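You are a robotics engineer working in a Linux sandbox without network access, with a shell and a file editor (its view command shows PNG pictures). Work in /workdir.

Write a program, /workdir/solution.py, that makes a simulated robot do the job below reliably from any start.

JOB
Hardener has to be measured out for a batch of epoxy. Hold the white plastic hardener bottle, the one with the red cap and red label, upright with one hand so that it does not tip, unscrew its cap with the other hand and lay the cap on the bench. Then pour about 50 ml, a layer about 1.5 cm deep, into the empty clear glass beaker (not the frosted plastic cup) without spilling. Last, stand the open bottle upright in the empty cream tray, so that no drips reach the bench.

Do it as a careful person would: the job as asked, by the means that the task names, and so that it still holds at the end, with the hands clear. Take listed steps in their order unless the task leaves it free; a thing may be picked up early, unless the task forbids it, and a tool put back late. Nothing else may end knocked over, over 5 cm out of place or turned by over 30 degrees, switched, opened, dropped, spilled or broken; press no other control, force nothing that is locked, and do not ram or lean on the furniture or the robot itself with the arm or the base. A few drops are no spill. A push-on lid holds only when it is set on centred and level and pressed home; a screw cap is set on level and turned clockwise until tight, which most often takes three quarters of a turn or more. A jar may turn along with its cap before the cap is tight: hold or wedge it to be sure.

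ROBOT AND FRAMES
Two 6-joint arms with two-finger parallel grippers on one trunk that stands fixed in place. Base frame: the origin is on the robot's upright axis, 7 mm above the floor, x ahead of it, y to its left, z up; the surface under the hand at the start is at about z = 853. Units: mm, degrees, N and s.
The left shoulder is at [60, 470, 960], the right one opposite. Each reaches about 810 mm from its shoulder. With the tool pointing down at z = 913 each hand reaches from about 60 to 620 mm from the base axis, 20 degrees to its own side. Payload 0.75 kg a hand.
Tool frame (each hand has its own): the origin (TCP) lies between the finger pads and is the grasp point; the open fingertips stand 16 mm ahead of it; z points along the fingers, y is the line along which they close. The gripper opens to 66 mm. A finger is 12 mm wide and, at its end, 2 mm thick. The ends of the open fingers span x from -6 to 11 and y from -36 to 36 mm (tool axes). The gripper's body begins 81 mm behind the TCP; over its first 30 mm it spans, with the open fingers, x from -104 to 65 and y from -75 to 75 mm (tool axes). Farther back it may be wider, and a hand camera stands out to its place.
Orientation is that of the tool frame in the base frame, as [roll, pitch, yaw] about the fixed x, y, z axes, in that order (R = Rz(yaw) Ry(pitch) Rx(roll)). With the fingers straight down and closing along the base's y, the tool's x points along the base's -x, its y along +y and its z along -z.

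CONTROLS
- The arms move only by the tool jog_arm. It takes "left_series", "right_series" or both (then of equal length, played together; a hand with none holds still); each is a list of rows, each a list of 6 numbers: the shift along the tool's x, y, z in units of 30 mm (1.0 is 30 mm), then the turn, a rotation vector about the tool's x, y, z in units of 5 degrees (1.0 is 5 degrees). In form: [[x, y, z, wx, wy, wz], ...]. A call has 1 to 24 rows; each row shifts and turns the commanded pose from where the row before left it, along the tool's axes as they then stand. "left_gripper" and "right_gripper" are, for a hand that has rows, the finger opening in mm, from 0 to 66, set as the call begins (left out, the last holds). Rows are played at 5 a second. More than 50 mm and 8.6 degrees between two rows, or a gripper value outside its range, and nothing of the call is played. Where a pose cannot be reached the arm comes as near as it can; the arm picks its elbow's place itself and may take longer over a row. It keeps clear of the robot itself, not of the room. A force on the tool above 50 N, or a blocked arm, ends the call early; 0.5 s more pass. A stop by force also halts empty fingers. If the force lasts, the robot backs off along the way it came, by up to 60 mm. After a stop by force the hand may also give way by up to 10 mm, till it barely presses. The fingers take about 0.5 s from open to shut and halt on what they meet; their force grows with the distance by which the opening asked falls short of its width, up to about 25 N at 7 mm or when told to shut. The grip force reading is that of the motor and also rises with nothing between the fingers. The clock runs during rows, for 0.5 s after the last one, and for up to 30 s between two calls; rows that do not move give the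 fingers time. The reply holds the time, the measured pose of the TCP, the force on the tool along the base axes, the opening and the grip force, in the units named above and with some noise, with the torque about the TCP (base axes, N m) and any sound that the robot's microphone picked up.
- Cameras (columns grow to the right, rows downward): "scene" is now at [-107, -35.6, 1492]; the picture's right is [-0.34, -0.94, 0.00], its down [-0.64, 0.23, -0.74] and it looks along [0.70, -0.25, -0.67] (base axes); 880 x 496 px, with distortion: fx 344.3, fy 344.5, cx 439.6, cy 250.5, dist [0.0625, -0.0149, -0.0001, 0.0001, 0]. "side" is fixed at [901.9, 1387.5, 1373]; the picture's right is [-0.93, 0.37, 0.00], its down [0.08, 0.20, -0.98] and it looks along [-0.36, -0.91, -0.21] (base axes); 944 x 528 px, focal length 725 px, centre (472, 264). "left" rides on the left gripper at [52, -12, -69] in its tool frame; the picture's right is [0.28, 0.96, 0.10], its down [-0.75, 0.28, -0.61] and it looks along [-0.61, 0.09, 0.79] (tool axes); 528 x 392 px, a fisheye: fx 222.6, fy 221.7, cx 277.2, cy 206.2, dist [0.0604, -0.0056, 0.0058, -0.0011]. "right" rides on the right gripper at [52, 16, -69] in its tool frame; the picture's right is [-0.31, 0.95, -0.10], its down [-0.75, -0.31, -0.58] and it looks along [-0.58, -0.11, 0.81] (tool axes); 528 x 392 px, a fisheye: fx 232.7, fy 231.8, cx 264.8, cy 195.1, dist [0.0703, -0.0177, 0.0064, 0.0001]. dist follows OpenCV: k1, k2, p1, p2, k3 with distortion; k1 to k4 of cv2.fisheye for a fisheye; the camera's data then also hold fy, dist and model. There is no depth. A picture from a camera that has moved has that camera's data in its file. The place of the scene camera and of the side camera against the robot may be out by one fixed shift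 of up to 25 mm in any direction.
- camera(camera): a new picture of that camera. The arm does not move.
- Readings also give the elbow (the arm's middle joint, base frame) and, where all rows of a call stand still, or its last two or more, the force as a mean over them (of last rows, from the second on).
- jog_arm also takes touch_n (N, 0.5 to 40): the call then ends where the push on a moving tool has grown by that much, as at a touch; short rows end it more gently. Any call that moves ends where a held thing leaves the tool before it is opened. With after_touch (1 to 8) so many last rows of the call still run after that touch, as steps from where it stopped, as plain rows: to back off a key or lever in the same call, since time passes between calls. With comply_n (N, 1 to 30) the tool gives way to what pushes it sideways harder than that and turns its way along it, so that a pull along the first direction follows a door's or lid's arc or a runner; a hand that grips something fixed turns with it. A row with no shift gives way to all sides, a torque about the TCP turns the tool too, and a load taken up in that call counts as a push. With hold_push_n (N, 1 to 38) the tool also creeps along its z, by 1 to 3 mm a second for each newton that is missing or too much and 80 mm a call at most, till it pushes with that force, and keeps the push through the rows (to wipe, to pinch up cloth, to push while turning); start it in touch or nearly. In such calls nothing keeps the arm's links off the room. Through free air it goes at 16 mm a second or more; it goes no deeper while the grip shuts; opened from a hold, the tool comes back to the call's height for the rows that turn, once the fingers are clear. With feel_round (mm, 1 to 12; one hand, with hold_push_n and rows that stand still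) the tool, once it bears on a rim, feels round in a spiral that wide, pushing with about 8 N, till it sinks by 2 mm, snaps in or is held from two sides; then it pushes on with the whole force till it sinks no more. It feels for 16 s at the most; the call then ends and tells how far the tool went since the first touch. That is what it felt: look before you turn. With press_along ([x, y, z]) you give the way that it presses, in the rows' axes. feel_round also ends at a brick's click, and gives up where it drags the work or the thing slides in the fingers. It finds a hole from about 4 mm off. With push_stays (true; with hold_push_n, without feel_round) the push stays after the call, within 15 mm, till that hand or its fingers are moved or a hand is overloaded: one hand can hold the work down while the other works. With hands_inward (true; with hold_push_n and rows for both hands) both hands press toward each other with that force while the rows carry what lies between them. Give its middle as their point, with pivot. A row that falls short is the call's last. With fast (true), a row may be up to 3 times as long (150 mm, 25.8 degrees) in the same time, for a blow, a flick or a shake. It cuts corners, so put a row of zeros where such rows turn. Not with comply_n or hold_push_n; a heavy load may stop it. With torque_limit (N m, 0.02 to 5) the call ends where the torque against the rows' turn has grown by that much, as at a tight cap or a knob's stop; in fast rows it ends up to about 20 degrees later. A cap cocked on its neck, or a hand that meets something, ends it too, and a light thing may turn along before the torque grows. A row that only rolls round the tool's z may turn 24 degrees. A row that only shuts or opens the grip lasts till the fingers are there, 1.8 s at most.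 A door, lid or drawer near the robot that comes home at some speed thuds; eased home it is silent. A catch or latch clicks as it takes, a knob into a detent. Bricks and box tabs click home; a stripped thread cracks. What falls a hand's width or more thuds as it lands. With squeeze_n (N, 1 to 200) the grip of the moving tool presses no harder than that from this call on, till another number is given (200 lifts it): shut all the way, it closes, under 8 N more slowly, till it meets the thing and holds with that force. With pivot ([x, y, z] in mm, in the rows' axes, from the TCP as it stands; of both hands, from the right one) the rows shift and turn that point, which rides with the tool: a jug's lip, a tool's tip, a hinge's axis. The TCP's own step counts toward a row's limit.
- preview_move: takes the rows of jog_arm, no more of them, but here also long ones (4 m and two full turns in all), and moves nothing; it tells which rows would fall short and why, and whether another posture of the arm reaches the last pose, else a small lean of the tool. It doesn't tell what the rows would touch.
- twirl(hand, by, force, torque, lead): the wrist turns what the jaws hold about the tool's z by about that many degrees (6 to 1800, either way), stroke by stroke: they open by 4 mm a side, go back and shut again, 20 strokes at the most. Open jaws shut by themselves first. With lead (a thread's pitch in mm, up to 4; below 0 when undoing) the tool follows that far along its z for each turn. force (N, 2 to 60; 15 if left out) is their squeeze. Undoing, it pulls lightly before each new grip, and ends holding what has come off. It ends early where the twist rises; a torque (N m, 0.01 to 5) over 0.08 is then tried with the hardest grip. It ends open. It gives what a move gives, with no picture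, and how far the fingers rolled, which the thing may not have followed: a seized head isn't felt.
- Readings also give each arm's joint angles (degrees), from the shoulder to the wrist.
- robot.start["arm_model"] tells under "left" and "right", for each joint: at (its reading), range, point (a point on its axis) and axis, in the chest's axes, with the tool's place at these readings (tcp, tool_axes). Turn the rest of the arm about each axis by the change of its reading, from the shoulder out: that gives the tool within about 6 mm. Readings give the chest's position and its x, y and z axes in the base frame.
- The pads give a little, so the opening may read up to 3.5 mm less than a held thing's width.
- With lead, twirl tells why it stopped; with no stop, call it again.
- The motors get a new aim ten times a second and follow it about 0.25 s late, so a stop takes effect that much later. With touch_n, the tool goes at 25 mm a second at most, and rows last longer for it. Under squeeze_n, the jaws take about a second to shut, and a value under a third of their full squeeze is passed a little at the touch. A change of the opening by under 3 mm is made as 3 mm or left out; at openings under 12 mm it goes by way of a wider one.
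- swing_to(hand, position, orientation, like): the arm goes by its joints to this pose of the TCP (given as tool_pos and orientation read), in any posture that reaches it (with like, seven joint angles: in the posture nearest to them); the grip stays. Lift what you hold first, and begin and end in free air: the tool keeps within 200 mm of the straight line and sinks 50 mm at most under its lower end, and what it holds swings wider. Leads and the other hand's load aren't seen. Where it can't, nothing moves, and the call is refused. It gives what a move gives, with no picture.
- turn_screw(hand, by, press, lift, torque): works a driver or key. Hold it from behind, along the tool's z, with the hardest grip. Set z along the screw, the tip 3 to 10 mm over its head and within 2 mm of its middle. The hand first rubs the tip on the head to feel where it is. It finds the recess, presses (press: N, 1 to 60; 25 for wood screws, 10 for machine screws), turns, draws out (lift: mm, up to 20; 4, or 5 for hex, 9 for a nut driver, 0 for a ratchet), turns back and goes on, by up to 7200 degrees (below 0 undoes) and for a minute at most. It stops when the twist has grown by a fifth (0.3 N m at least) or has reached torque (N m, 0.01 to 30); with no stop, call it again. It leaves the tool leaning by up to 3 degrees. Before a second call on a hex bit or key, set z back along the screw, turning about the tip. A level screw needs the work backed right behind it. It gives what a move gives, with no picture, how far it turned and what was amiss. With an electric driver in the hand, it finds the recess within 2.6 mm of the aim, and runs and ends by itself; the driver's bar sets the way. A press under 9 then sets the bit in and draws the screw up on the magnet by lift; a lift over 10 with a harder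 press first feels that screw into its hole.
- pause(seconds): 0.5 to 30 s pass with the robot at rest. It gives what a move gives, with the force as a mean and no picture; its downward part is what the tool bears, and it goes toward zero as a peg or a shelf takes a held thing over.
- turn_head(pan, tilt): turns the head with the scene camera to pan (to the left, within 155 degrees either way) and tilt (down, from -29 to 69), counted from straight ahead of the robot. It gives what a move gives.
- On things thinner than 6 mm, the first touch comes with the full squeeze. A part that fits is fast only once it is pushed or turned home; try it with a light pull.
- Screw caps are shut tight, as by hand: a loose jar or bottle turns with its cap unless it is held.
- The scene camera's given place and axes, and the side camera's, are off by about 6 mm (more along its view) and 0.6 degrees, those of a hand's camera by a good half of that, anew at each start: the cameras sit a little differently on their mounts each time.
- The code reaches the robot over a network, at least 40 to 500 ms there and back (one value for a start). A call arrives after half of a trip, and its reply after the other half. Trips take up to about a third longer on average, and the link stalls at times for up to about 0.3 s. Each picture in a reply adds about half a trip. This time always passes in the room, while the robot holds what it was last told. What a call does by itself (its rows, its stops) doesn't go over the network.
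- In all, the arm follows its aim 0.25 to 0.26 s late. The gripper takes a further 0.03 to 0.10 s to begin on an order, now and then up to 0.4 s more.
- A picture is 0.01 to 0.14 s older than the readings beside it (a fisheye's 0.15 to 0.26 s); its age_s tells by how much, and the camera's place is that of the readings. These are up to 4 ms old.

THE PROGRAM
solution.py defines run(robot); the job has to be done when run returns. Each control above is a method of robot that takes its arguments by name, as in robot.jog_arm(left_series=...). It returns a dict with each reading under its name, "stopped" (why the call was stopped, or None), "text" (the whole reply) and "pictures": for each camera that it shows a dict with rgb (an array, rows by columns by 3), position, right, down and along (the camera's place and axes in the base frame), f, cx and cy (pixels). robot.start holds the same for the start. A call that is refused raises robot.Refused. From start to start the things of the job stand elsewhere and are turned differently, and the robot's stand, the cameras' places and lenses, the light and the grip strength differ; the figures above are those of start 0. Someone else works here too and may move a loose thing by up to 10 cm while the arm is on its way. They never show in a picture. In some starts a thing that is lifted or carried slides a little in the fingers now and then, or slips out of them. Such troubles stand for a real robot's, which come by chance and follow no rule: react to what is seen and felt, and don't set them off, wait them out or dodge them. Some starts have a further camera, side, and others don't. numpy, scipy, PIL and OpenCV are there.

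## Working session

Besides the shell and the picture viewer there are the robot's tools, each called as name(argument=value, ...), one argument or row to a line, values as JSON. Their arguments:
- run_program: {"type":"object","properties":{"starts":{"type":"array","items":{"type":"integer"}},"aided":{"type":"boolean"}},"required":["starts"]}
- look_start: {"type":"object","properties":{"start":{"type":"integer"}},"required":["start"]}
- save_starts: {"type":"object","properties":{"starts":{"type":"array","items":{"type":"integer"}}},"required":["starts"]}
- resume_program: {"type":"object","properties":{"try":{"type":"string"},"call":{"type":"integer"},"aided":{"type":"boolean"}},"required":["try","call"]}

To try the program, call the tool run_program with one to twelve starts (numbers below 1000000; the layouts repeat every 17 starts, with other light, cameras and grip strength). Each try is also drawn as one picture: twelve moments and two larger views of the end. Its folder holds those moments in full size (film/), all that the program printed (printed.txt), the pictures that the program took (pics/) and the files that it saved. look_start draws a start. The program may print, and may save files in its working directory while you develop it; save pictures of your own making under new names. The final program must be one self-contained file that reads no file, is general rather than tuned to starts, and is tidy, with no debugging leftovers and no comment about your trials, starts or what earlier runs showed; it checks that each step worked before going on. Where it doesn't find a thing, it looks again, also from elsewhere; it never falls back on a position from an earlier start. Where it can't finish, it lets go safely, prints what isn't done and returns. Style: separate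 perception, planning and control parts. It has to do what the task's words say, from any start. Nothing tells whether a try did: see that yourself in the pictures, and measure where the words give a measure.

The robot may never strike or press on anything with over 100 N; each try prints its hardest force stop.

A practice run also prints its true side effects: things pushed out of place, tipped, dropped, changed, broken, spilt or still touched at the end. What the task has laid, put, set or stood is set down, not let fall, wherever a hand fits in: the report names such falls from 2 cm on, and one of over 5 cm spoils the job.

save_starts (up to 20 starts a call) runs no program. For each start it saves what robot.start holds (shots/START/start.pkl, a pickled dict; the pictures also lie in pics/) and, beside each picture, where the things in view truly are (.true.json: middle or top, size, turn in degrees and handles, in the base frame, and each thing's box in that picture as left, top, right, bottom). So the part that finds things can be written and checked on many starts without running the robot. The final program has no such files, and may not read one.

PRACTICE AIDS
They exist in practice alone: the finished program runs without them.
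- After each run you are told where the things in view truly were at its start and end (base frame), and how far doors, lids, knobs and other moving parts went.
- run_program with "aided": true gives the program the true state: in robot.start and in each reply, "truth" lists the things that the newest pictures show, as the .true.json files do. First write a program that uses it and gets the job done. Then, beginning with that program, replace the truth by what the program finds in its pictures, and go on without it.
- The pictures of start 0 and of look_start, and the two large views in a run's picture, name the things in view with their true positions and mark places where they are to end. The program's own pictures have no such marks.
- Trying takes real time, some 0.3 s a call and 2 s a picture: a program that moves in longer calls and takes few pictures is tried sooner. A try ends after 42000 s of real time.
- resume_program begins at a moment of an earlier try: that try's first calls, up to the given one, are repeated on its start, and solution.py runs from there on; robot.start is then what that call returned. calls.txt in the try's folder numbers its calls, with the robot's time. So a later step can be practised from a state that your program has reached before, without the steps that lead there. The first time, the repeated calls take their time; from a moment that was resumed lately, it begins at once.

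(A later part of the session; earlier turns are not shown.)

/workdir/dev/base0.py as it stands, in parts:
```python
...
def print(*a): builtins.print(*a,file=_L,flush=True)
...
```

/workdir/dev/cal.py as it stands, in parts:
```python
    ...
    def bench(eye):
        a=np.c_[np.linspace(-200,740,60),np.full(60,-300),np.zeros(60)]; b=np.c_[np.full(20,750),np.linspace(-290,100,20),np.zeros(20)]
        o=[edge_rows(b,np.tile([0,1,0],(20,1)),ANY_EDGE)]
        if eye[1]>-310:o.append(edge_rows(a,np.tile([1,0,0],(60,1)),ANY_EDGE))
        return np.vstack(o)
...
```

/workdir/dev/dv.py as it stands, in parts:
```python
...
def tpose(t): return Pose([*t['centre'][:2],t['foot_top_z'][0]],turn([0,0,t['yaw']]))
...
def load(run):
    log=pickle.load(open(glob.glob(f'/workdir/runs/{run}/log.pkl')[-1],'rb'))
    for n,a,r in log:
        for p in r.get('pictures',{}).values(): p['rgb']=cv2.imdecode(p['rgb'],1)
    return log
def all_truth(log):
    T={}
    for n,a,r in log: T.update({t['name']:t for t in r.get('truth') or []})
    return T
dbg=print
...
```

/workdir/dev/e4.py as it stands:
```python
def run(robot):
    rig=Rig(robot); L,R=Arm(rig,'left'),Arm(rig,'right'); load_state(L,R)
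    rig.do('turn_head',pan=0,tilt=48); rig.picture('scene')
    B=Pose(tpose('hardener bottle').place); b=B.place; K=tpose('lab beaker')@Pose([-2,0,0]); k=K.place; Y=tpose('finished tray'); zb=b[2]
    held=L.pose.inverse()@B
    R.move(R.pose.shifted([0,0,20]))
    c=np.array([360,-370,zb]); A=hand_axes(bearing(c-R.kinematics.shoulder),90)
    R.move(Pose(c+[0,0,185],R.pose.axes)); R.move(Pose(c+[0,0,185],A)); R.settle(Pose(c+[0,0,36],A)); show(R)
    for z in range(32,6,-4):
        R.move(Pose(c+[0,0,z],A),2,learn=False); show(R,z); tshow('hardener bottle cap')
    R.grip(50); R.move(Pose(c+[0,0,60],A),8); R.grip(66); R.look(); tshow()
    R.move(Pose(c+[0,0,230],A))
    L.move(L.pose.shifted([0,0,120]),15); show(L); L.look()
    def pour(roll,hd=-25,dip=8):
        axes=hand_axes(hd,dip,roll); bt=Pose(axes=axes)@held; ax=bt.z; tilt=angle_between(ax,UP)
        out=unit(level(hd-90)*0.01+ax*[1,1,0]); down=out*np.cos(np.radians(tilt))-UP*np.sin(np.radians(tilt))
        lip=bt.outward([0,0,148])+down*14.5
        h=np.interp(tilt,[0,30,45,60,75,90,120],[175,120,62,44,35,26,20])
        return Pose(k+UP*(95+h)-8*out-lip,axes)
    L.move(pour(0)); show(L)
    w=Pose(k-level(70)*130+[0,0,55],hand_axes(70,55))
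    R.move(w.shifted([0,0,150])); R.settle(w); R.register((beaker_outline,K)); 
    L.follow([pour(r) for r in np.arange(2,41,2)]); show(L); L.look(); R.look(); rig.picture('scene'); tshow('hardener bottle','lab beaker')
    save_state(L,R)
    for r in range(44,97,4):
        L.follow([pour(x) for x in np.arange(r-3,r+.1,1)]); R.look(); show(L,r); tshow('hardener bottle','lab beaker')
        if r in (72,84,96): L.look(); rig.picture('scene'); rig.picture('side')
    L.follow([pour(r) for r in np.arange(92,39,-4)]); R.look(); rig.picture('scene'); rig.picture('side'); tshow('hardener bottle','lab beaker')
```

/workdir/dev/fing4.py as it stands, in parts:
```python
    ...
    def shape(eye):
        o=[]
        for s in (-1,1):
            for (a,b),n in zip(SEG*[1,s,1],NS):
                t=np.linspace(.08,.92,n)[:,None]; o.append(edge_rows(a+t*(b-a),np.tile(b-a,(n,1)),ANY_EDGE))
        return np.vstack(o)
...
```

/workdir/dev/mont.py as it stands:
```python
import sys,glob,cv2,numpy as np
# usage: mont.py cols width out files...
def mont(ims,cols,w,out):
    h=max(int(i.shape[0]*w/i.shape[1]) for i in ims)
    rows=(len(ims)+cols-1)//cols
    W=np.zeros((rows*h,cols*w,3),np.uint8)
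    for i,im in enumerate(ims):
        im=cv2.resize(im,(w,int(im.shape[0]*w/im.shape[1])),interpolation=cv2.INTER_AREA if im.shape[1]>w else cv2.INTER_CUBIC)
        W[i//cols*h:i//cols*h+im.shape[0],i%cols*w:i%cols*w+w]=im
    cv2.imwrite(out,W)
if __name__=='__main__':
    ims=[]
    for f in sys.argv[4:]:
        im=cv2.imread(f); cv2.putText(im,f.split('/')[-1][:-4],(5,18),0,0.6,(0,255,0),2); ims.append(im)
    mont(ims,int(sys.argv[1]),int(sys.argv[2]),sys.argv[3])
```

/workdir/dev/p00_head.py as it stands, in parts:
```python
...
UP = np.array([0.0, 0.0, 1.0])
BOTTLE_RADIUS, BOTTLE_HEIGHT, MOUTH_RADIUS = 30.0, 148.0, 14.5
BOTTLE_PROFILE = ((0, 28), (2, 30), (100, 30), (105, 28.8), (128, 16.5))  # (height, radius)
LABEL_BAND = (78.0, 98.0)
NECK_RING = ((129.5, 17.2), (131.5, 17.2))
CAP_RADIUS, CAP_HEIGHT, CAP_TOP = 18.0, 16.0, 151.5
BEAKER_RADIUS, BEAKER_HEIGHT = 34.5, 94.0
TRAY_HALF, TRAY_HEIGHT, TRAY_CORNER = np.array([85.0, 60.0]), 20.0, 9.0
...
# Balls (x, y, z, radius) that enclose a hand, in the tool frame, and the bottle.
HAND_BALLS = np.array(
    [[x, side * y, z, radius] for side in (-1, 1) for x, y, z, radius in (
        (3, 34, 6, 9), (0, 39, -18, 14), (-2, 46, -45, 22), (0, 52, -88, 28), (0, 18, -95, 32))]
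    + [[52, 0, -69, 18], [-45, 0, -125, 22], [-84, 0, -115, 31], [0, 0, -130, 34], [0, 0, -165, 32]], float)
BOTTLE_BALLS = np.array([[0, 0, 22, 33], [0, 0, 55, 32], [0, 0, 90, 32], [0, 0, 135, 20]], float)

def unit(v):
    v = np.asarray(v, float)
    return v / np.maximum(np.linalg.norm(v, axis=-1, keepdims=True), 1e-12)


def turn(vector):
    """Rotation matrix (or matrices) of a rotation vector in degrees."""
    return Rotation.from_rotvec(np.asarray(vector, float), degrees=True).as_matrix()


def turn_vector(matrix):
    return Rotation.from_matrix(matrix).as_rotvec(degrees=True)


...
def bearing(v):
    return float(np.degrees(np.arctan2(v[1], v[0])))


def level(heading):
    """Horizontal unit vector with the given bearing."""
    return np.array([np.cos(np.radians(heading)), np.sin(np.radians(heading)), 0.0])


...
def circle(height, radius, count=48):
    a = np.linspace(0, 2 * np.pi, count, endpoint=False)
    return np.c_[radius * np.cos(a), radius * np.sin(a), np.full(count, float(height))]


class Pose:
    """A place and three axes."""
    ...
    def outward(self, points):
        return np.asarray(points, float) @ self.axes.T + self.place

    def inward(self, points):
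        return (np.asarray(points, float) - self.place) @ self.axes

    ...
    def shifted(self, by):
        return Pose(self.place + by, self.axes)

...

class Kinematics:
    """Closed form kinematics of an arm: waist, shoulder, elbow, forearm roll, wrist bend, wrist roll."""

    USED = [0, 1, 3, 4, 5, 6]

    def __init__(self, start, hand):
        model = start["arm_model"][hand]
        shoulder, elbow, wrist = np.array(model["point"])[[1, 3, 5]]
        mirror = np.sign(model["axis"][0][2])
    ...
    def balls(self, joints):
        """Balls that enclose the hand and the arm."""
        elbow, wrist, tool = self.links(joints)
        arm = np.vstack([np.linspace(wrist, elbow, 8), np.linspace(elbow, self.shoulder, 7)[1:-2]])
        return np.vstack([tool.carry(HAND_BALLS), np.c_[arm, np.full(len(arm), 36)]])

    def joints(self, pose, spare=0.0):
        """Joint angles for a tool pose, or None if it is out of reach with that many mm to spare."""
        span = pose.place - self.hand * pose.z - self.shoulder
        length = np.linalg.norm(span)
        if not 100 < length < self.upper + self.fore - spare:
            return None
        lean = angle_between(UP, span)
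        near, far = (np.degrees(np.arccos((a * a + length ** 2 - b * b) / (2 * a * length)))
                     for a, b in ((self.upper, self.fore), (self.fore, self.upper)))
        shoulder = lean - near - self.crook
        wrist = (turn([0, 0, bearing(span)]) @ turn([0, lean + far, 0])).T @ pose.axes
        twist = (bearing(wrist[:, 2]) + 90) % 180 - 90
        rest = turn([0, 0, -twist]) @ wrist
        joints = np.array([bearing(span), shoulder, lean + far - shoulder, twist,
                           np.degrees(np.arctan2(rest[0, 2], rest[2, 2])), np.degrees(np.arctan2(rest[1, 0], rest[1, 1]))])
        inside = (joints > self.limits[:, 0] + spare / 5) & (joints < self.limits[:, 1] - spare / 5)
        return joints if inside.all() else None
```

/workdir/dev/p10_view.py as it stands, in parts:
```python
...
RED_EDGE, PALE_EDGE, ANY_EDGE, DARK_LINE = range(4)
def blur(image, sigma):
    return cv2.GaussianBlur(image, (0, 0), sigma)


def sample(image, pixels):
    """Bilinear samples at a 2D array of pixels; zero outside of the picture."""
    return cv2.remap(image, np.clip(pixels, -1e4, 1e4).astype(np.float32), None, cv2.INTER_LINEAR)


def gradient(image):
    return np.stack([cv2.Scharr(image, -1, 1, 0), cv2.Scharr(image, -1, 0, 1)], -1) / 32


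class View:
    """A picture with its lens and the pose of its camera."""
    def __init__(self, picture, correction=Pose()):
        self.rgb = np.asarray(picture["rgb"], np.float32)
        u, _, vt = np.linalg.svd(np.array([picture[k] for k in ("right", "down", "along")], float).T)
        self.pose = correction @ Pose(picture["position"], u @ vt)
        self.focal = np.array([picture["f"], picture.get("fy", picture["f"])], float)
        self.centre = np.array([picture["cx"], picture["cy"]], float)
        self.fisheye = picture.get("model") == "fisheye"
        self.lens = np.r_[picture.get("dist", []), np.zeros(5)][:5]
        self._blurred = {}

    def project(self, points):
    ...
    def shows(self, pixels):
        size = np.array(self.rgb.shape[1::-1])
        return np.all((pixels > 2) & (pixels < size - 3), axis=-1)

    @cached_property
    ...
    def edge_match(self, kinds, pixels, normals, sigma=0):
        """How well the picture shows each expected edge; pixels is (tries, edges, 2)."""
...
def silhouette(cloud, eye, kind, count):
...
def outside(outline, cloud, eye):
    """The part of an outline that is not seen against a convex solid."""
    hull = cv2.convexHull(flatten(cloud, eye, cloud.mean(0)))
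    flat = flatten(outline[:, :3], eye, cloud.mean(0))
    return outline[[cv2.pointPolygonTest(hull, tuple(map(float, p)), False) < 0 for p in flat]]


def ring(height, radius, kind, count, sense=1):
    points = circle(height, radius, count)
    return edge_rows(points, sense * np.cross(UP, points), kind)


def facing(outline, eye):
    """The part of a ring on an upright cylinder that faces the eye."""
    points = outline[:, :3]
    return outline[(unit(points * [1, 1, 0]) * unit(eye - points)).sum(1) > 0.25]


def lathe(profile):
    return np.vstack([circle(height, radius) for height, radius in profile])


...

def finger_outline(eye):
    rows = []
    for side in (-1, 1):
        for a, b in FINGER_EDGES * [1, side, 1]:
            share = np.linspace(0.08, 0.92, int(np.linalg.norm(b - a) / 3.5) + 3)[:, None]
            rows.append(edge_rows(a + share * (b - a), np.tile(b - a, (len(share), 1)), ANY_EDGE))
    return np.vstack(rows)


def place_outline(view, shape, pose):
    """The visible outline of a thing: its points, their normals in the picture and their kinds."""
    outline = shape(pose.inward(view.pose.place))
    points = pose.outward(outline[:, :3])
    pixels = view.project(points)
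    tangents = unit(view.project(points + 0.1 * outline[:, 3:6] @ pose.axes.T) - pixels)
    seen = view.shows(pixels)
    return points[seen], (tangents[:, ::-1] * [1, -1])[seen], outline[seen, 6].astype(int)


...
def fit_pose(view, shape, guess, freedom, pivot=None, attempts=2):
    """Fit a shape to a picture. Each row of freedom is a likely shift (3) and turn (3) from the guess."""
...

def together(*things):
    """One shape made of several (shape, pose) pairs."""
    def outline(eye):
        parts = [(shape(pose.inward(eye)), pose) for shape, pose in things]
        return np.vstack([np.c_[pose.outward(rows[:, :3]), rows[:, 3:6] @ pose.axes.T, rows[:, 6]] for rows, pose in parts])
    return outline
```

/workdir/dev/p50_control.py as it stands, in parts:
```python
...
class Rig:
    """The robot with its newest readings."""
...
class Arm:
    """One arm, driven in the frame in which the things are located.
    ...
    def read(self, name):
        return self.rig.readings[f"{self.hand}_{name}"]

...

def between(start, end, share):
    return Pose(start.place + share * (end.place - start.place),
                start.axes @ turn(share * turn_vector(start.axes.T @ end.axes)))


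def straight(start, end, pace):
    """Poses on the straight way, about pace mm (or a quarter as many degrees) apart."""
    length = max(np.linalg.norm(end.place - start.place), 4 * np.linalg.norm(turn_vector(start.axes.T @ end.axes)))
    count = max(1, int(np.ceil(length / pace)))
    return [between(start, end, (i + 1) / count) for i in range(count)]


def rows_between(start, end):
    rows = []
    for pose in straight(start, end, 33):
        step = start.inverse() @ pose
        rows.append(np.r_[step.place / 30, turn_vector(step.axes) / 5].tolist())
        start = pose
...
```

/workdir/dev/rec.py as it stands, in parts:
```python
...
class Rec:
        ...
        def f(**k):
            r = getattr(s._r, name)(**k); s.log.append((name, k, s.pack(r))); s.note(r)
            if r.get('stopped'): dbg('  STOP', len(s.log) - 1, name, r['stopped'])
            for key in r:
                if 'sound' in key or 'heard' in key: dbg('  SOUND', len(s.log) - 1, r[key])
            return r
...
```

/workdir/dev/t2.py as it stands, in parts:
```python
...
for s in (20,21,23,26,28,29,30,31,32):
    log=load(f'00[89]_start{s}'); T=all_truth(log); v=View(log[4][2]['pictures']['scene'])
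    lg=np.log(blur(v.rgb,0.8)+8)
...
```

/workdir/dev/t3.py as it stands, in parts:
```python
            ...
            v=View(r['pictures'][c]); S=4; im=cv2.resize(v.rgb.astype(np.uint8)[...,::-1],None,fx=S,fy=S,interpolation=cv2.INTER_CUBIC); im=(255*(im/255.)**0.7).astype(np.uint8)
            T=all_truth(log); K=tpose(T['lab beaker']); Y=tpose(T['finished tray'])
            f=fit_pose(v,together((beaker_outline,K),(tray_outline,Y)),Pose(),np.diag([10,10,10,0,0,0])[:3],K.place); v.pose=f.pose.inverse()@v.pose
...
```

View /tmp/m.png

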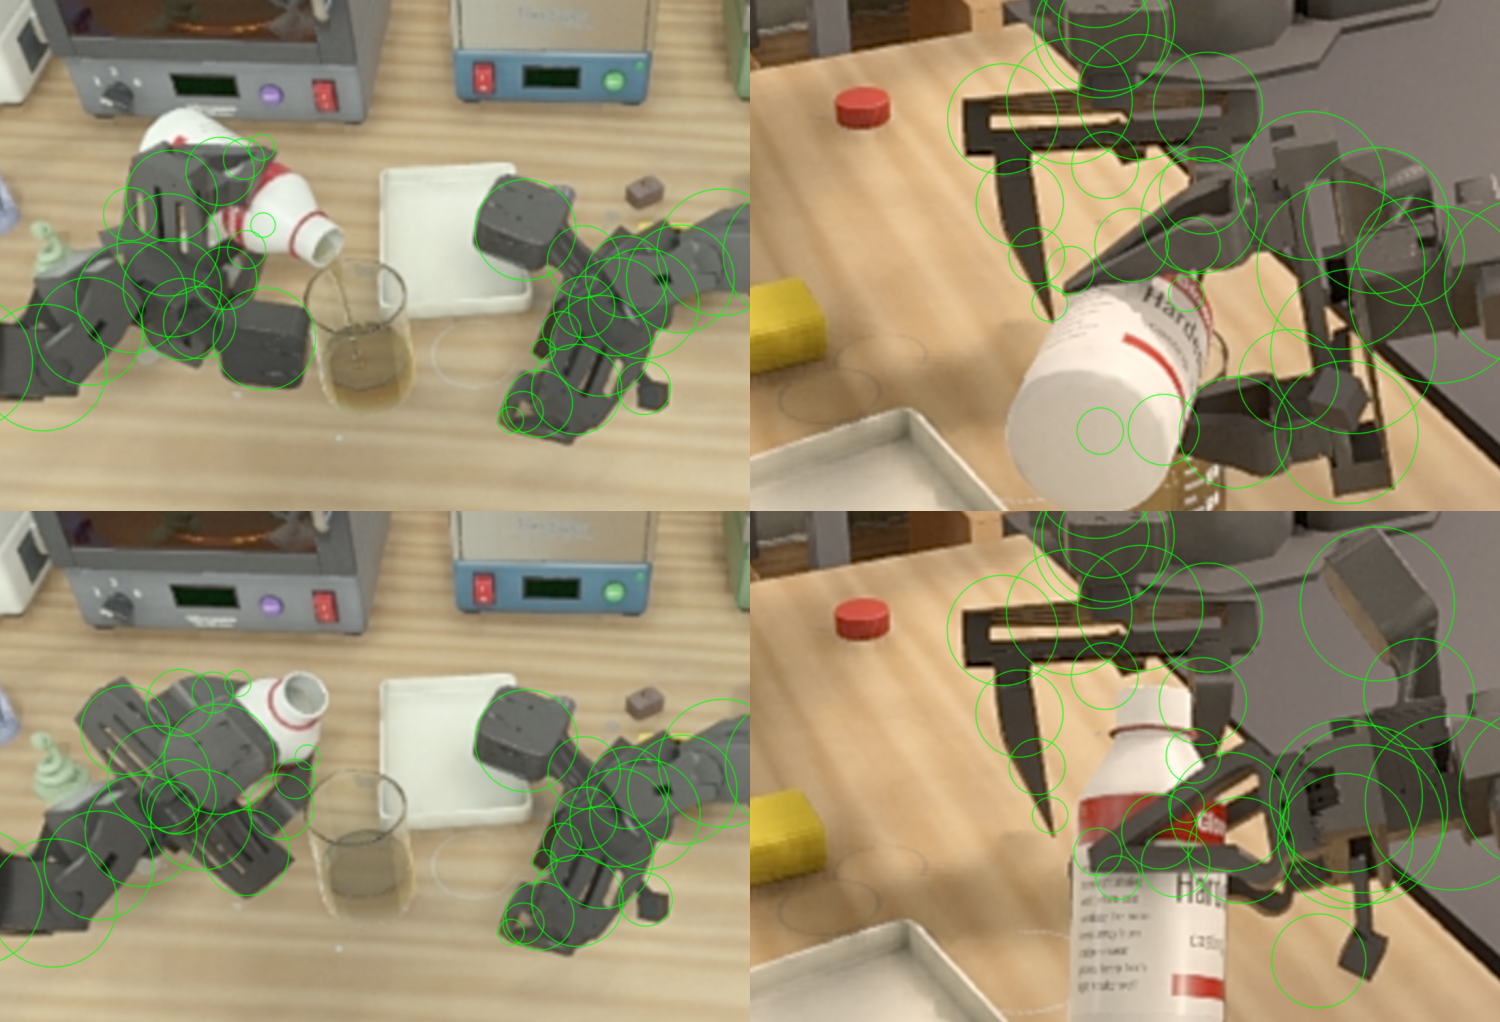

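```bash
cd /workdir/dev; python3 - <<'E'
s=open('p00_head.py').read()
a=s.index("HAND_BALLS = "); b=s.index("BOTTLE_BALLS")
s=s[:a]+"""HAND_BALLS = np.array(
    [[x, side * y, z, radius] for side in (-1, 1) for x, y, z, radius in (
        (3, 34, 6, 9), (0, 39, -18, 14), (-2, 46, -45, 22), (0, 54, -90, 30), (0, 18, -95, 32), (56, 13, -76, 12))]
    + [[-45, 0, -125, 22], [-84, 0, -115, 31], [0, 0, -130, 34], [0, 0, -165, 32]], float)
"""+s[b:]
s=s.replace('''    def joints(self, pose, spare=0.0):
        """Joint angles for a tool pose, or None if it is out of reach with that many mm to spare."""
''','''    def joints(self, pose, twist=0.0):
        """Joint angles for a tool pose, with the forearm's roll near a given twist; None if it is out of reach."""
''').replace("self.upper + self.fore - spare:","self.upper + self.fore:").replace("twist = (bearing(wrist[:, 2]) + 90) % 180 - 90","twist = twist + (bearing(wrist[:, 2]) - twist + 90) % 180 - 90").replace("""        inside = (joints > self.limits[:, 0] + spare / 5) & (joints < self.limits[:, 1] - spare / 5)
        return joints if inside.all() else None
""","""        return joints if np.all((joints > self.limits[:, 0]) & (joints < self.limits[:, 1])) else None
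""").replace("BEAKER_RADIUS, BEAKER_HEIGHT = 34.5, 94.0","BEAKER_RADIUS, BEAKER_BORE, BEAKER_HEIGHT = 34.5, 32.5, 94.0").replace("""class Kinematics:""",'''def between(start, end, share):
    return Pose(start.place + share * (end.place - start.place),
                start.axes @ turn(share * turn_vector(start.axes.T @ end.axes)))


def straight(start, end, pace):
    """Poses on the straight way, about pace mm (or a quarter as many degrees) apart."""
    length = max(np.linalg.norm(end.place - start.place), 4 * np.linalg.norm(turn_vector(start.axes.T @ end.axes)))
    count = max(1, int(np.ceil(length / pace)))
    return [between(start, end, (i + 1) / count) for i in range(count)]


def through(corners, pace):
    return [pose for start, end in zip(corners, corners[1:]) for pose in straight(start, end, pace)]


class Kinematics:''')
open('p00_head.py','w').write(s)
s=open('p10_view.py').read()
s=s.replace("        self._blurred = {}\n","        self.hidden = np.zeros(self.rgb.shape[:2], bool)  # pixels that the robot covers\n        self._blurred = {}\n")
s=s.replace("""        return np.all((pixels > 2) & (pixels < size - 3), axis=-1)
""","""        return np.all((pixels > 2) & (pixels < size - 3), axis=-1) & ~pick(self.hidden, pixels)

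    def cover(self, *clouds, margin=0):
        \"\"\"The pixels of convex solids, each given by points.\"\"\"
        mask = np.zeros(self.hidden.shape, np.uint8)
        for cloud in clouds:
            cv2.fillConvexPoly(mask, cv2.convexHull(np.round(self.project(cloud)).astype(np.int32)), 1)
        return widen(mask, margin)
""")
s=s.replace("def gradient(image):",'''def pick(image, pixels):
    """The values at the nearest pixels."""
    x, y = np.moveaxis(np.clip(np.round(pixels), 0, np.array(image.shape[1::-1]) - 1).astype(int), -1, 0)
    return image[y, x]


def disc(radius):
    return cv2.getStructuringElement(cv2.MORPH_ELLIPSE, (2 * radius + 1,) * 2)


def widen(mask, margin):
    return cv2.dilate(mask.astype(np.uint8), disc(margin)) > 0


def gradient(image):''')
a=s.index("def lathe("); b=s.index("def finger_outline")
s=s[:a]+'''def lathe(profile, count=48):
    return np.vstack([circle(height, radius, count) for height, radius in profile])


BODY_SOLID = lathe(BOTTLE_PROFILE)
NECK_SOLID = lathe(NECK_RING + ((BOTTLE_HEIGHT, MOUTH_RADIUS),))
CAP_SOLID = lathe(((0, CAP_RADIUS), (CAP_HEIGHT - 1, CAP_RADIUS), (CAP_HEIGHT, CAP_RADIUS - 1)))
BEAKER_SOLID = lathe(((0, BEAKER_RADIUS - 1), (BEAKER_HEIGHT, BEAKER_RADIUS - 1)))
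TRAY_SOLID = np.vstack([lathe(((1, TRAY_CORNER), (TRAY_HEIGHT, TRAY_CORNER)), 16) + [*(TRAY_HALF - TRAY_CORNER) * (x, y), 0]
                        for x in (-1, 1) for y in (-1, 1)])
BALL_SOLID = lathe([(np.cos(a), np.sin(a)) for a in np.linspace(0, np.pi, 7)], 12)


def bottle_outline(eye, capped=True):
    head = np.vstack([NECK_SOLID, CAP_SOLID + (CAP_TOP - CAP_HEIGHT) * UP]) if capped else NECK_SOLID
    sides = outside(silhouette(BODY_SOLID, eye, ANY_EDGE, 90), head, eye)
    top = silhouette(head, eye, RED_EDGE if capped else ANY_EDGE, 50)
    if eye[2] < NECK_RING[0][0]:
        top = outside(top, BODY_SOLID, eye)
    bands = [facing(ring(height, BOTTLE_RADIUS, RED_EDGE, 48, sense), eye) for height, sense in zip(LABEL_BAND, (-1, 1))]
    return np.vstack([sides, top] + bands)


def cap_outline(eye):
    return silhouette(CAP_SOLID, eye, RED_EDGE, 50)


def beaker_outline(eye):
    walls = silhouette(BEAKER_SOLID, eye, ANY_EDGE, 40)
    return np.vstack([ring(BEAKER_HEIGHT, BEAKER_RADIUS, DARK_LINE, 64), walls[walls[:, 2] < BEAKER_HEIGHT - 5]])


def tray_outline(eye):
    return silhouette(TRAY_SOLID, eye, PALE_EDGE, 80)


'''+s[b:]
a=s.index("def together(")
s=s[:a]+'''def together(things):
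    """One shape made of several things."""
    def outline(eye):
        parts = [(thing.shape(thing.pose.inward(eye)), thing.pose) for thing in things]
        return np.vstack([np.c_[pose.outward(rows[:, :3]), rows[:, 3:6] @ pose.axes.T, rows[:, 6]] for rows, pose in parts])
    return outline

'''
open('p10_view.py','w').write(s)
E
cat > p20_find.py <<'E'

def grid(reach, step):
    """Level offsets that cover a square."""
    line = np.arange(-reach, reach + step / 2, step)
    return np.stack(np.meshgrid(line, line, [0.0]), -1).reshape(-1, 3)


# Tests on a pixel's warmth, tint and brightness, each as a log ratio to that of the bench.

def is_wood(warmth, tint, brightness):
    return (np.where(warmth > 0, warmth / 0.33, warmth / 0.15) ** 2 + (tint / 0.08) ** 2 + (brightness / 0.75) ** 2) < 1


def is_see_through(warmth, tint, brightness):
    return (abs(warmth + 0.02) < 0.2) & (abs(tint) < 0.08) & (abs(brightness + 0.15) < 0.35)


def is_pale(warmth, tint, brightness):
    return (warmth < -0.15) & (abs(tint) < 0.15) & (brightness > -0.05)


def is_red(warmth, tint, brightness):
    return (warmth > 0.1) & (tint > 0.25) & (brightness > -1.1)


@dataclass
class Thing:
    name: str
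    shape: callable
    solid: np.ndarray
    colour: callable   # a test that the pixels of its core pass
    core: np.ndarray
    oblong: bool = False
    pose: Pose = None  # of the middle of its foot; None while it does not stand at a known place

    @property
    def freedom(self):
        return np.diag([3.0, 3.0, 0, 0, 0, 3.0])[[0, 1, 5] if self.oblong else [0, 1]]


class Bench:
    """What the head camera has shown: the things of the job, the bare wood and the room that other things take."""

    CELL, CORNER, SIZE = 6.0, np.array([80.0, -660.0, 0.0]), (140, 230, 66)

    def __init__(self):
        self.height = 858.0
        self.bottle = Thing("bottle", bottle_outline, np.vstack([BODY_SOLID, NECK_SOLID]), is_pale, circle(113, 15))
        self.beaker = Thing("beaker", beaker_outline, BEAKER_SOLID, is_see_through, lathe(((10, 20), (35, 20), (60, 20))))
        self.tray = Thing("tray", tray_outline, TRAY_SOLID, is_pale, grid(45, 9) * [1.5, 1, 0] + 10 * UP, oblong=True)
        self.cap = Thing("cap", cap_outline, CAP_SOLID, is_red, circle(8, 10))
        self.cells = np.stack(np.meshgrid(*map(np.arange, self.SIZE[:2]), [0], indexing="ij"), -1)[:, :, 0] * self.CELL + self.CORNER
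        self.bare = np.zeros(self.SIZE[:2], bool)
        self.relief = np.zeros(self.SIZE[:2], np.float32)
        self._room = self._gaps = None

    @property
    def middle(self):
        return np.array([480.0, 30.0, self.height])

    @property
    def things(self):
        return [thing for thing in (self.bottle, self.beaker, self.tray, self.cap) if thing.pose]

    def tones(self, view):
        """Warmth, tint and brightness of every pixel, relative to the bench."""
        tones = np.log(blur(view.rgb, 0.8) + 8) @ np.float32([[1, 0, -1], [0.5, -1, 0.5], [1 / 3] * 3]).T
        pixels = view.project(self.middle + grid(120, 6) * [1, 2.5, 0])
        return np.moveaxis(tones - np.median(pick(tones, pixels[view.shows(pixels)]), axis=0), -1, 0)

    def mask_robot(self, view, balls):
        warmth, _, brightness = self.tones(view)
        near = view.cover(*(ball[:3] + (ball[3] + 30) * BALL_SOLID for ball in balls))
        view.hidden = widen(near & (warmth < -0.15) & (brightness < -0.2), 3)

    def confirms(self, view, thing, fit):
        pixels = view.project(fit.pose.outward(thing.core))
        colour = pick(thing.colour(*self.tones(view)), pixels[view.shows(pixels)])
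        return fit.support > 0.42 and len(colour) > 0.15 * len(pixels) and colour.mean() > 0.6

    def search(self, view, thing, middle, reach, depth=0.0):
        """Search a square of the bench for a thing; depth is the doubt about its distance from the camera."""
        colour = thing.colour(*self.tones(view))
        offsets, found = grid(50, 5 if thing.oblong else 10 / 3), []
        for place in middle + grid(100 * np.ceil(reach / 100 - 0.5), 100):
            for heading in np.arange(0, 180, 7.5) if thing.oblong else [0]:
                pose = Pose(place, turn([0, 0, heading]))
                points, normals, kinds = place_outline(view, thing.shape, pose, whole=True)
                score = view.edge_match(kinds, view.project(points + offsets[:, None]), normals, 1.5 if thing.oblong else 1).mean(1)
                score *= 0.2 + pick(colour, view.project(pose.outward(thing.core[::5]) + offsets[:, None])).mean(1)
                found.append((score.max(), pose.shifted(offsets[score.argmax()])))
        fits = []
        for _, pose in sorted(found, key=lambda entry: -entry[0])[:5]:
            along = np.r_[depth * unit(pose.place - view.pose.place), 0, 0, 0]
            fits.append(fit_pose(view, thing.shape, pose, np.vstack([thing.freedom, along])))
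        dbg('  search', thing.name, [(round(f.support, 2), f.pose.place.round().tolist(), bool(self.confirms(view, thing, f))) for f in fits])
        return max((fit for fit in fits if self.confirms(view, thing, fit)), key=lambda fit: fit.support, default=None)

    def discover(self, view):
        """Find the things of the job, and by their size in the picture the bench's height. Tells if all were found."""
        things = (self.bottle, self.tray, self.beaker)
        fits = [self.search(view, thing, self.middle, 450, depth=20) for thing in things]
        if not all(fits):
            return False
        self.height = float(np.average([fit.pose.place[2] for fit in fits], weights=(2, 2, 1)))
        for thing, fit in zip(things, fits):
            ray = fit.pose.outward(thing.solid.mean(0)) - view.pose.place
            guess = fit.pose.shifted(ray * (self.height - fit.pose.place[2]) / ray[2])
            thing.pose = fit_pose(view, thing.shape, guess, thing.freedom).pose
        return True

    def track(self, view, thing):
        """Find a thing again. Tells how far it has moved, or None if it cannot be seen."""
        fit = fit_pose(view, thing.shape, thing.pose, thing.freedom)
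        if not self.confirms(view, thing, fit) or np.linalg.norm(fit.steps) > 1:
            fit = self.search(view, thing, thing.pose.place, 150)
        if not fit:
            return None
        dbg('  track', thing.name, round(fit.support, 2), fit.pose.place - thing.pose.place)
        moved = float(np.linalg.norm(fit.pose.place - thing.pose.place))
        if moved > 2.5:
            thing.pose = fit.pose
        return moved

    def chart(self, view):
        """Map the bare wood, and how high anything else may stand on each cell; hidden cells stay as they were."""
        known = view.cover(*(thing.pose.outward(thing.solid) for thing in self.things), margin=3)
        wood = is_wood(*self.tones(view))
        foreign = cv2.morphologyEx(np.uint8(~wood), cv2.MORPH_OPEN, disc(1))
        foreign = (cv2.morphologyEx(foreign, cv2.MORPH_CLOSE, disc(2)) > 0) & ~known
        pixels = view.project(self.cells + self.height * UP)
        self.bare = np.where(view.shows(pixels), pick(~foreign & ~known, pixels), self.bare)
        labels = ndimage.label(cv2.erode(np.uint8(self.bare), disc(2)))[0]
        largest = labels == np.argmax(np.bincount(labels.ravel(), minlength=2)[1:]) + 1
        top = cv2.fillConvexPoly(np.zeros(labels.shape, np.uint8), cv2.convexHull(cv2.findNonZero(np.uint8(largest))), 1)
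        self.bare &= widen(top, 2)
        rising = np.maximum.accumulate(top > 0)
        self.relief[~rising] = 0
        for height in np.arange(0, self.SIZE[2], 0.5) * self.CELL:
            pixels = view.project(self.cells[rising] + (self.height + height) * UP)
            seen = view.shows(pixels)
            going = seen & pick(foreign, pixels)
            self.relief[rising] = np.where(seen & ~going, height, np.maximum(self.relief[rising], height))
            rising[rising] = going
        self._room = self._gaps = None

    def footprint(self, thing):
        corners = (thing.pose.outward(thing.solid) - self.CORNER)[:, 1::-1] / self.CELL
        return cv2.fillConvexPoly(np.zeros(self.SIZE[:2], np.uint8), cv2.convexHull(np.round(corners).astype(np.int32)), 1) > 0

    def room(self, places):
        """The distance from places on the bench to the nearest cell that is neither bare nor under the bottle."""
        if self._room is None:
            free = self.bare | widen(self.footprint(self.bottle), 2) if self.bottle.pose else self.bare
            self._room = ndimage.distance_transform_edt(free) * self.CELL
        return pick(self._room, (places - self.CORNER)[..., 1::-1] / self.CELL)

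    def gaps(self, balls):
        """The distance from balls to all that stands on the bench, the bottle aside. Tall things may overhang."""
        if self._gaps is None:
            relief = cv2.dilate(self.relief, disc(1))
            for thing in self.things:
                if thing is not self.bottle:
                    relief = np.maximum(relief, self.footprint(thing) * thing.solid[:, 2].max())
            heights = np.arange(self.SIZE[2]) * self.CELL
            taken = (heights < relief[..., None]) | (widen(self.relief > 250, 7)[..., None] & (heights > 130))
            self._gaps = np.float32(ndimage.distance_transform_edt(~taken) * self.CELL)
        index = (balls[:, :3] - self.CORNER - self.height * UP) / self.CELL
        return ndimage.map_coordinates(self._gaps, index.T, order=1, mode="nearest") - balls[:, 3]


class Gauge:
    """Measures the hardener that has come into the beaker since a first picture, from the same viewpoint."""

    STEP = 0.25

    def __init__(self, view, beaker):
        self.view, self.foot = view, beaker.place
        self.facing = bearing(view.pose.place - beaker.place)
        self.heights = np.arange(-14, 50, self.STEP)

    def wall(self, change, foot, side):
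        """The change of colour up the near (side 0) or far (side 180) wall."""
        arc = BEAKER_BORE * np.array([level(self.facing + side + a) for a in range(-50, 51, 4)])
        return sample(change, self.view.project(foot + arc + self.heights[:, None, None] * UP)).mean(1)

    def depth(self, view):
        change = np.log((blur(view.rgb, 0.6) + 8) / (blur(self.view.rgb, 0.6) + 8))
        inner, outer = (self.view.cover(self.foot + lathe(((-4 - m, BEAKER_RADIUS + m), (20, BEAKER_RADIUS + m)))) for m in (6, 18))
        change -= np.median(change[outer & ~inner], axis=0)
        amber = change @ np.float32([0.5, 0, -1])
        wet = cv2.morphologyEx(np.uint8(inner & (amber > 0.12) & (change[..., 0] - change[..., 2] > 0.08)), cv2.MORPH_OPEN, disc(1))
        share = wet.sum() / self.view.cover(self.foot + circle(0, BEAKER_BORE)).sum()
        if share < 0.7:
            return 2.5 * share if share > 0.03 else 0.0
        across = level(self.facing + 90)
        middle, step = self.view.project(self.foot + 4 * UP), self.view.project(self.foot + 4 * UP + across)
        foot = self.foot + across * ((np.argwhere(wet).mean(0)[::-1] - middle) @ (step - middle)) / ((step - middle) ** 2).sum()
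        near, far = self.wall(amber, foot, 0), self.wall(-change.mean(2), foot, 180)
        bottom = np.argmax(near > 0.12)
        fading = -ndimage.gaussian_filter1d(near + far, 0.75 / self.STEP, order=1)
        top = bottom + np.argmax(fading[bottom:])
        dbg('     gauge share %.2f side %.1f bottom %.2f near %.2f far %.2f peak %.2f' % (share, (foot - self.foot) @ across, self.heights[bottom], *[self.STEP * np.argmax(-ndimage.gaussian_filter1d(p, 2, order=1)[bottom:]) for p in (near, far)], near.max()))
        return float((top - bottom) * self.STEP)

E
python3 - <<'E'
s=open('/workdir/dev/p10_view.py').read()
s=s.replace("def place_outline(view, shape, pose):\n    \"\"\"The visible outline","def place_outline(view, shape, pose, whole=False):\n    \"\"\"The visible (or whole) outline").replace("    seen = view.shows(pixels)\n    return points[seen]","    seen = view.shows(pixels) | whole\n    return points[seen]")
open('/workdir/dev/p10_view.py','w').write(s)
E
cat > t1.py <<'E'
from dv import *
import dv
dv.dbg=lambda *a:None
ims=[]
for s in range(19,36):
    log=load(f'00[89]_start{s}'); T=all_truth(log); v=View(log[4][2]['pictures']['scene']); t0=time.time()
    class Rb: start=log[0][2]
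    rig=Rig(Rb); L,R=Arm(rig,'left'),Arm(rig,'right'); rig.readings=log[3][2]
    B=Bench(); B.mask_robot(v,np.vstack([a.kinematics.balls(a.joints) for a in (L,R)])); ok=B.discover(v); t1=time.time()
    if not ok: print(s,'FAIL'); continue
    B.chart(v); pickle.dump(B,open(f'/tmp/bench{s}.pkl','wb'))
    print(s,[t.pose.place-tpose(T[n]).place for t,n in zip(B.things,('hardener bottle','lab beaker','finished tray'))],round(t1-t0,1),round(time.time()-t1,1))
    im=np.zeros(B.SIZE[:2]+(3,),np.uint8); im[...,1]=B.bare*90; im[...,2]=np.clip(B.relief*2,0,255); im[...,0]=np.clip(B.relief-128,0,255)
    for t in B.things: im[B.footprint(t)]=(200,200,200)
    im=im[::-1,::-1].copy(); cv2.putText(im,str(s),(5,135),0,0.4,(255,255,255)); ims.append(im)
mont(ims,5,345,'/tmp/m.png')
E
python3 t1.py
```

```text
19 [array([4.4, 0.1, 4.3]), array([1.9, 0.2, 4.3]), array([6.1, 1.4, 4.3])] 8.0 0.1
20 [array([ 4.7, 12.9,  2.8]), array([ 5.3, 14.5,  2.8]), array([ 6.1, 17.3,  2.8])] 7.9 0.1
21 FAIL
22 [array([10.3,  0.1,  1. ]), array([8.1, 1.9, 1. ]), array([6.3, 5.5, 1. ])] 8.1 0.1
23 [array([20.8,  0.3, -2.3]), array([14.2,  3.4, -2.3]), array([17.2,  6. , -2.3])] 8.4 0.0
24 [array([ 7.6, 10.6,  2.2]), array([ 4.1, 11.5,  2.2]), array([ 4. , 16.9,  2.2])] 8.0 0.1
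25 FAIL
26 [array([19.4,  6.3,  4.2]), array([19. ,  8.3,  4.2]), array([22.9, 11.4,  4.2])] 7.9 0.0
27 [array([ 0.8, -5.4, -2.1]), array([-1.3, -2. , -2.1]), array([-3.4, -1.4, -2.1])] 8.4 0.1
28 [array([ 1.2, -6.1, 12.7]), array([ 0.1, -0.9, 12.7]), array([ 1.1, -1.6, 12.7])] 7.9 0.1
29 [array([-1.7, -1.1,  9.2]), array([-4.2, -2.3,  9.2]), array([-3.6, -1.4,  9.2])] 8.4 0.1
30 FAIL
31 [array([6.3, 1.4, 7.9]), array([6.4, 4.6, 7.9]), array([6.7, 5.3, 7.9])] 9.0 0.1
32 FAIL
33 FAIL
34 [array([ 5.2, -7.2, -7.2]), array([ 2.8, -4.5, -7.2]), array([ 4.2, -5.8, -7.2])] 8.4 0.1
35 [array([ 16.6, -18.5,   0.7]), array([ 15.7, -12.5,   0.7]), array([ 15.7, -16.1,   0.7])] 8.2 0.1
```

View /tmp/m.png

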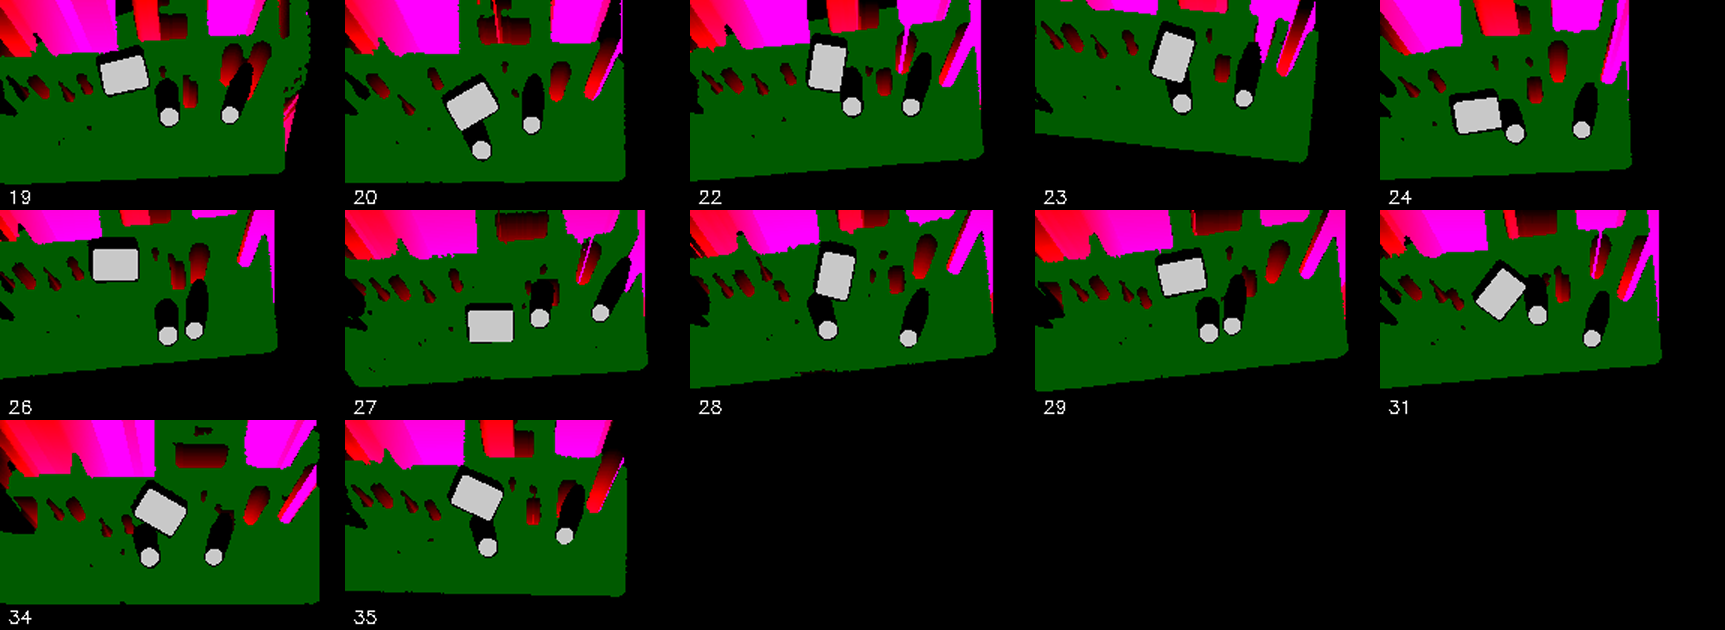

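```bash
cd /workdir/dev; python3 - <<'E'
s=open('p20_find.py').read()
s=s.replace("is_pale, circle(113, 15))","is_pale,\n                            lathe(((5, 15), (25, 15), (80, 8))))")
s=s.replace("(abs(tint) < 0.15) & (brightness > -0.05)","(abs(tint) < 0.15) & (brightness > -0.15)")
s=s.replace("""            taken = (heights < relief[..., None]) | (widen(self.relief > 250, 7)[..., None] & (heights > 130))
""","""            bulky = cv2.morphologyEx(np.uint8(self.relief > 200), cv2.MORPH_OPEN, np.ones((3, 20), np.uint8))
            taken = (heights < relief[..., None]) | (widen(bulky, 7)[..., None] & (heights > 130))
""").replace("Tall things may overhang.","Bulky things may have handles.")
open('p20_find.py','w').write(s)
E
cat > t2.py <<'E'
from dv import *
import dv
np.set_printoptions(precision=2)
dv.dbg=lambda *a:None
for s in range(19,36):
    log=load(f'00[89]_start{s}'); T=all_truth(log); v=View(log[4][2]['pictures']['scene'])
    B=Bench(); ok=B.discover(v)
    if not ok: print(s,'FAIL'); continue
    tn=np.moveaxis(B.tones(v),0,-1); bt=tpose(dict(T['resin bench'],centre=T['resin bench']['top'],foot_top_z=[B.height]))
    q=lambda P: np.median(pick(tn,v.project(P)),0)
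    print(s,[round(float(pick(t.colour(*B.tones(v)),v.project(t.pose.outward(t.core))).mean()),2) for t in B.things],q(B.beaker.pose.outward(B.beaker.core)),'floor',q(np.array([520,bt.place[1]-980,858])+grid(30,5)),'shade',q(np.array([bt.place[0]+110,bt.place[1]-50,858])+grid(15,5)))
E
python3 t2.py
```

```text
19 [0.89, 0.97, 1.0] [-0.08  0.02 -0.07] floor [ 0.29  0.01 -0.84] shade [ 0.03  0.   -0.08]
20 [1.0, 1.0, 1.0] [-0.12  0.04 -0.1 ] floor [ 0.1   0.07 -0.97] shade [-0.32  0.05  0.3 ]
21 [0.9, 1.0, 1.0] [-0.1   0.05 -0.14] floor [ 0.01  0.35 -0.82] shade [ 0.06 -0.01 -0.06]
22 [1.0, 0.97, 1.0] [-0.13  0.01 -0.02] floor [ 0.14  0.05 -0.95] shade [ 0.03  0.   -0.12]
23 [0.91, 1.0, 1.0] [-0.13  0.05 -0.16] floor [ 0.08  0.12 -0.9 ] shade [ 0.05 -0.01 -0.11]
24 [0.93, 0.79, 1.0] [-0.17  0.03 -0.09] floor [-0.03  0.17 -0.67] shade [ 0.07 -0.01 -0.32]
25 [0.91, 1.0, 1.0] [-0.06  0.   -0.19] floor [-0.02  0.17 -0.87] shade [ 0.03  0.01 -0.16]
26 [1.0, 0.97, 1.0] [-0.07  0.01 -0.18] floor [ 0.14  0.09 -0.91] shade [-0.1   0.01 -0.18]
27 [0.86, 0.97, 1.0] [-0.1   0.05 -0.08] floor [-0.16  0.34 -0.86] shade [ 0.05 -0.01 -0.16]
28 [0.87, 1.0, 1.0] [-0.12  0.04 -0.17] floor [ 0.07  0.28 -1.  ] shade [ 0.09 -0.02 -0.2 ]
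29 [1.0, 0.97, 1.0] [-0.13  0.03  0.03] floor [ 0.15  0.23 -1.06] shade [ 0.06 -0.   -0.16]
30 [0.92, 0.97, 1.0] [-0.07  0.01 -0.18] floor [ 0.28  0.05 -0.88] shade [ 0.06 -0.01 -0.08]
31 [1.0, 1.0, 1.0] [-0.11  0.03 -0.07] floor [ 0.13  0.16 -0.91] shade [ 0.07 -0.01 -0.14]
32 [0.93, 1.0, 1.0] [-0.08  0.03 -0.19] floor [-0.18  0.28 -0.86] shade [ 0.06 -0.01 -0.08]
33 [0.88, 0.99, 1.0] [-0.06 -0.01 -0.23] floor [-0.04  0.2  -1.06] shade [ 0.01  0.   -0.04]
34 [0.98, 0.99, 1.0] [-0.09  0.04 -0.2 ] floor [ 0.13  0.08 -0.97] shade [ 0.06 -0.01 -0.13]
35 [0.86, 1.0, 1.0] [-0.13  0.02 -0.1 ] floor [-0.07  0.16 -0.55] shade [ 0.05 -0.   -0.11]
```

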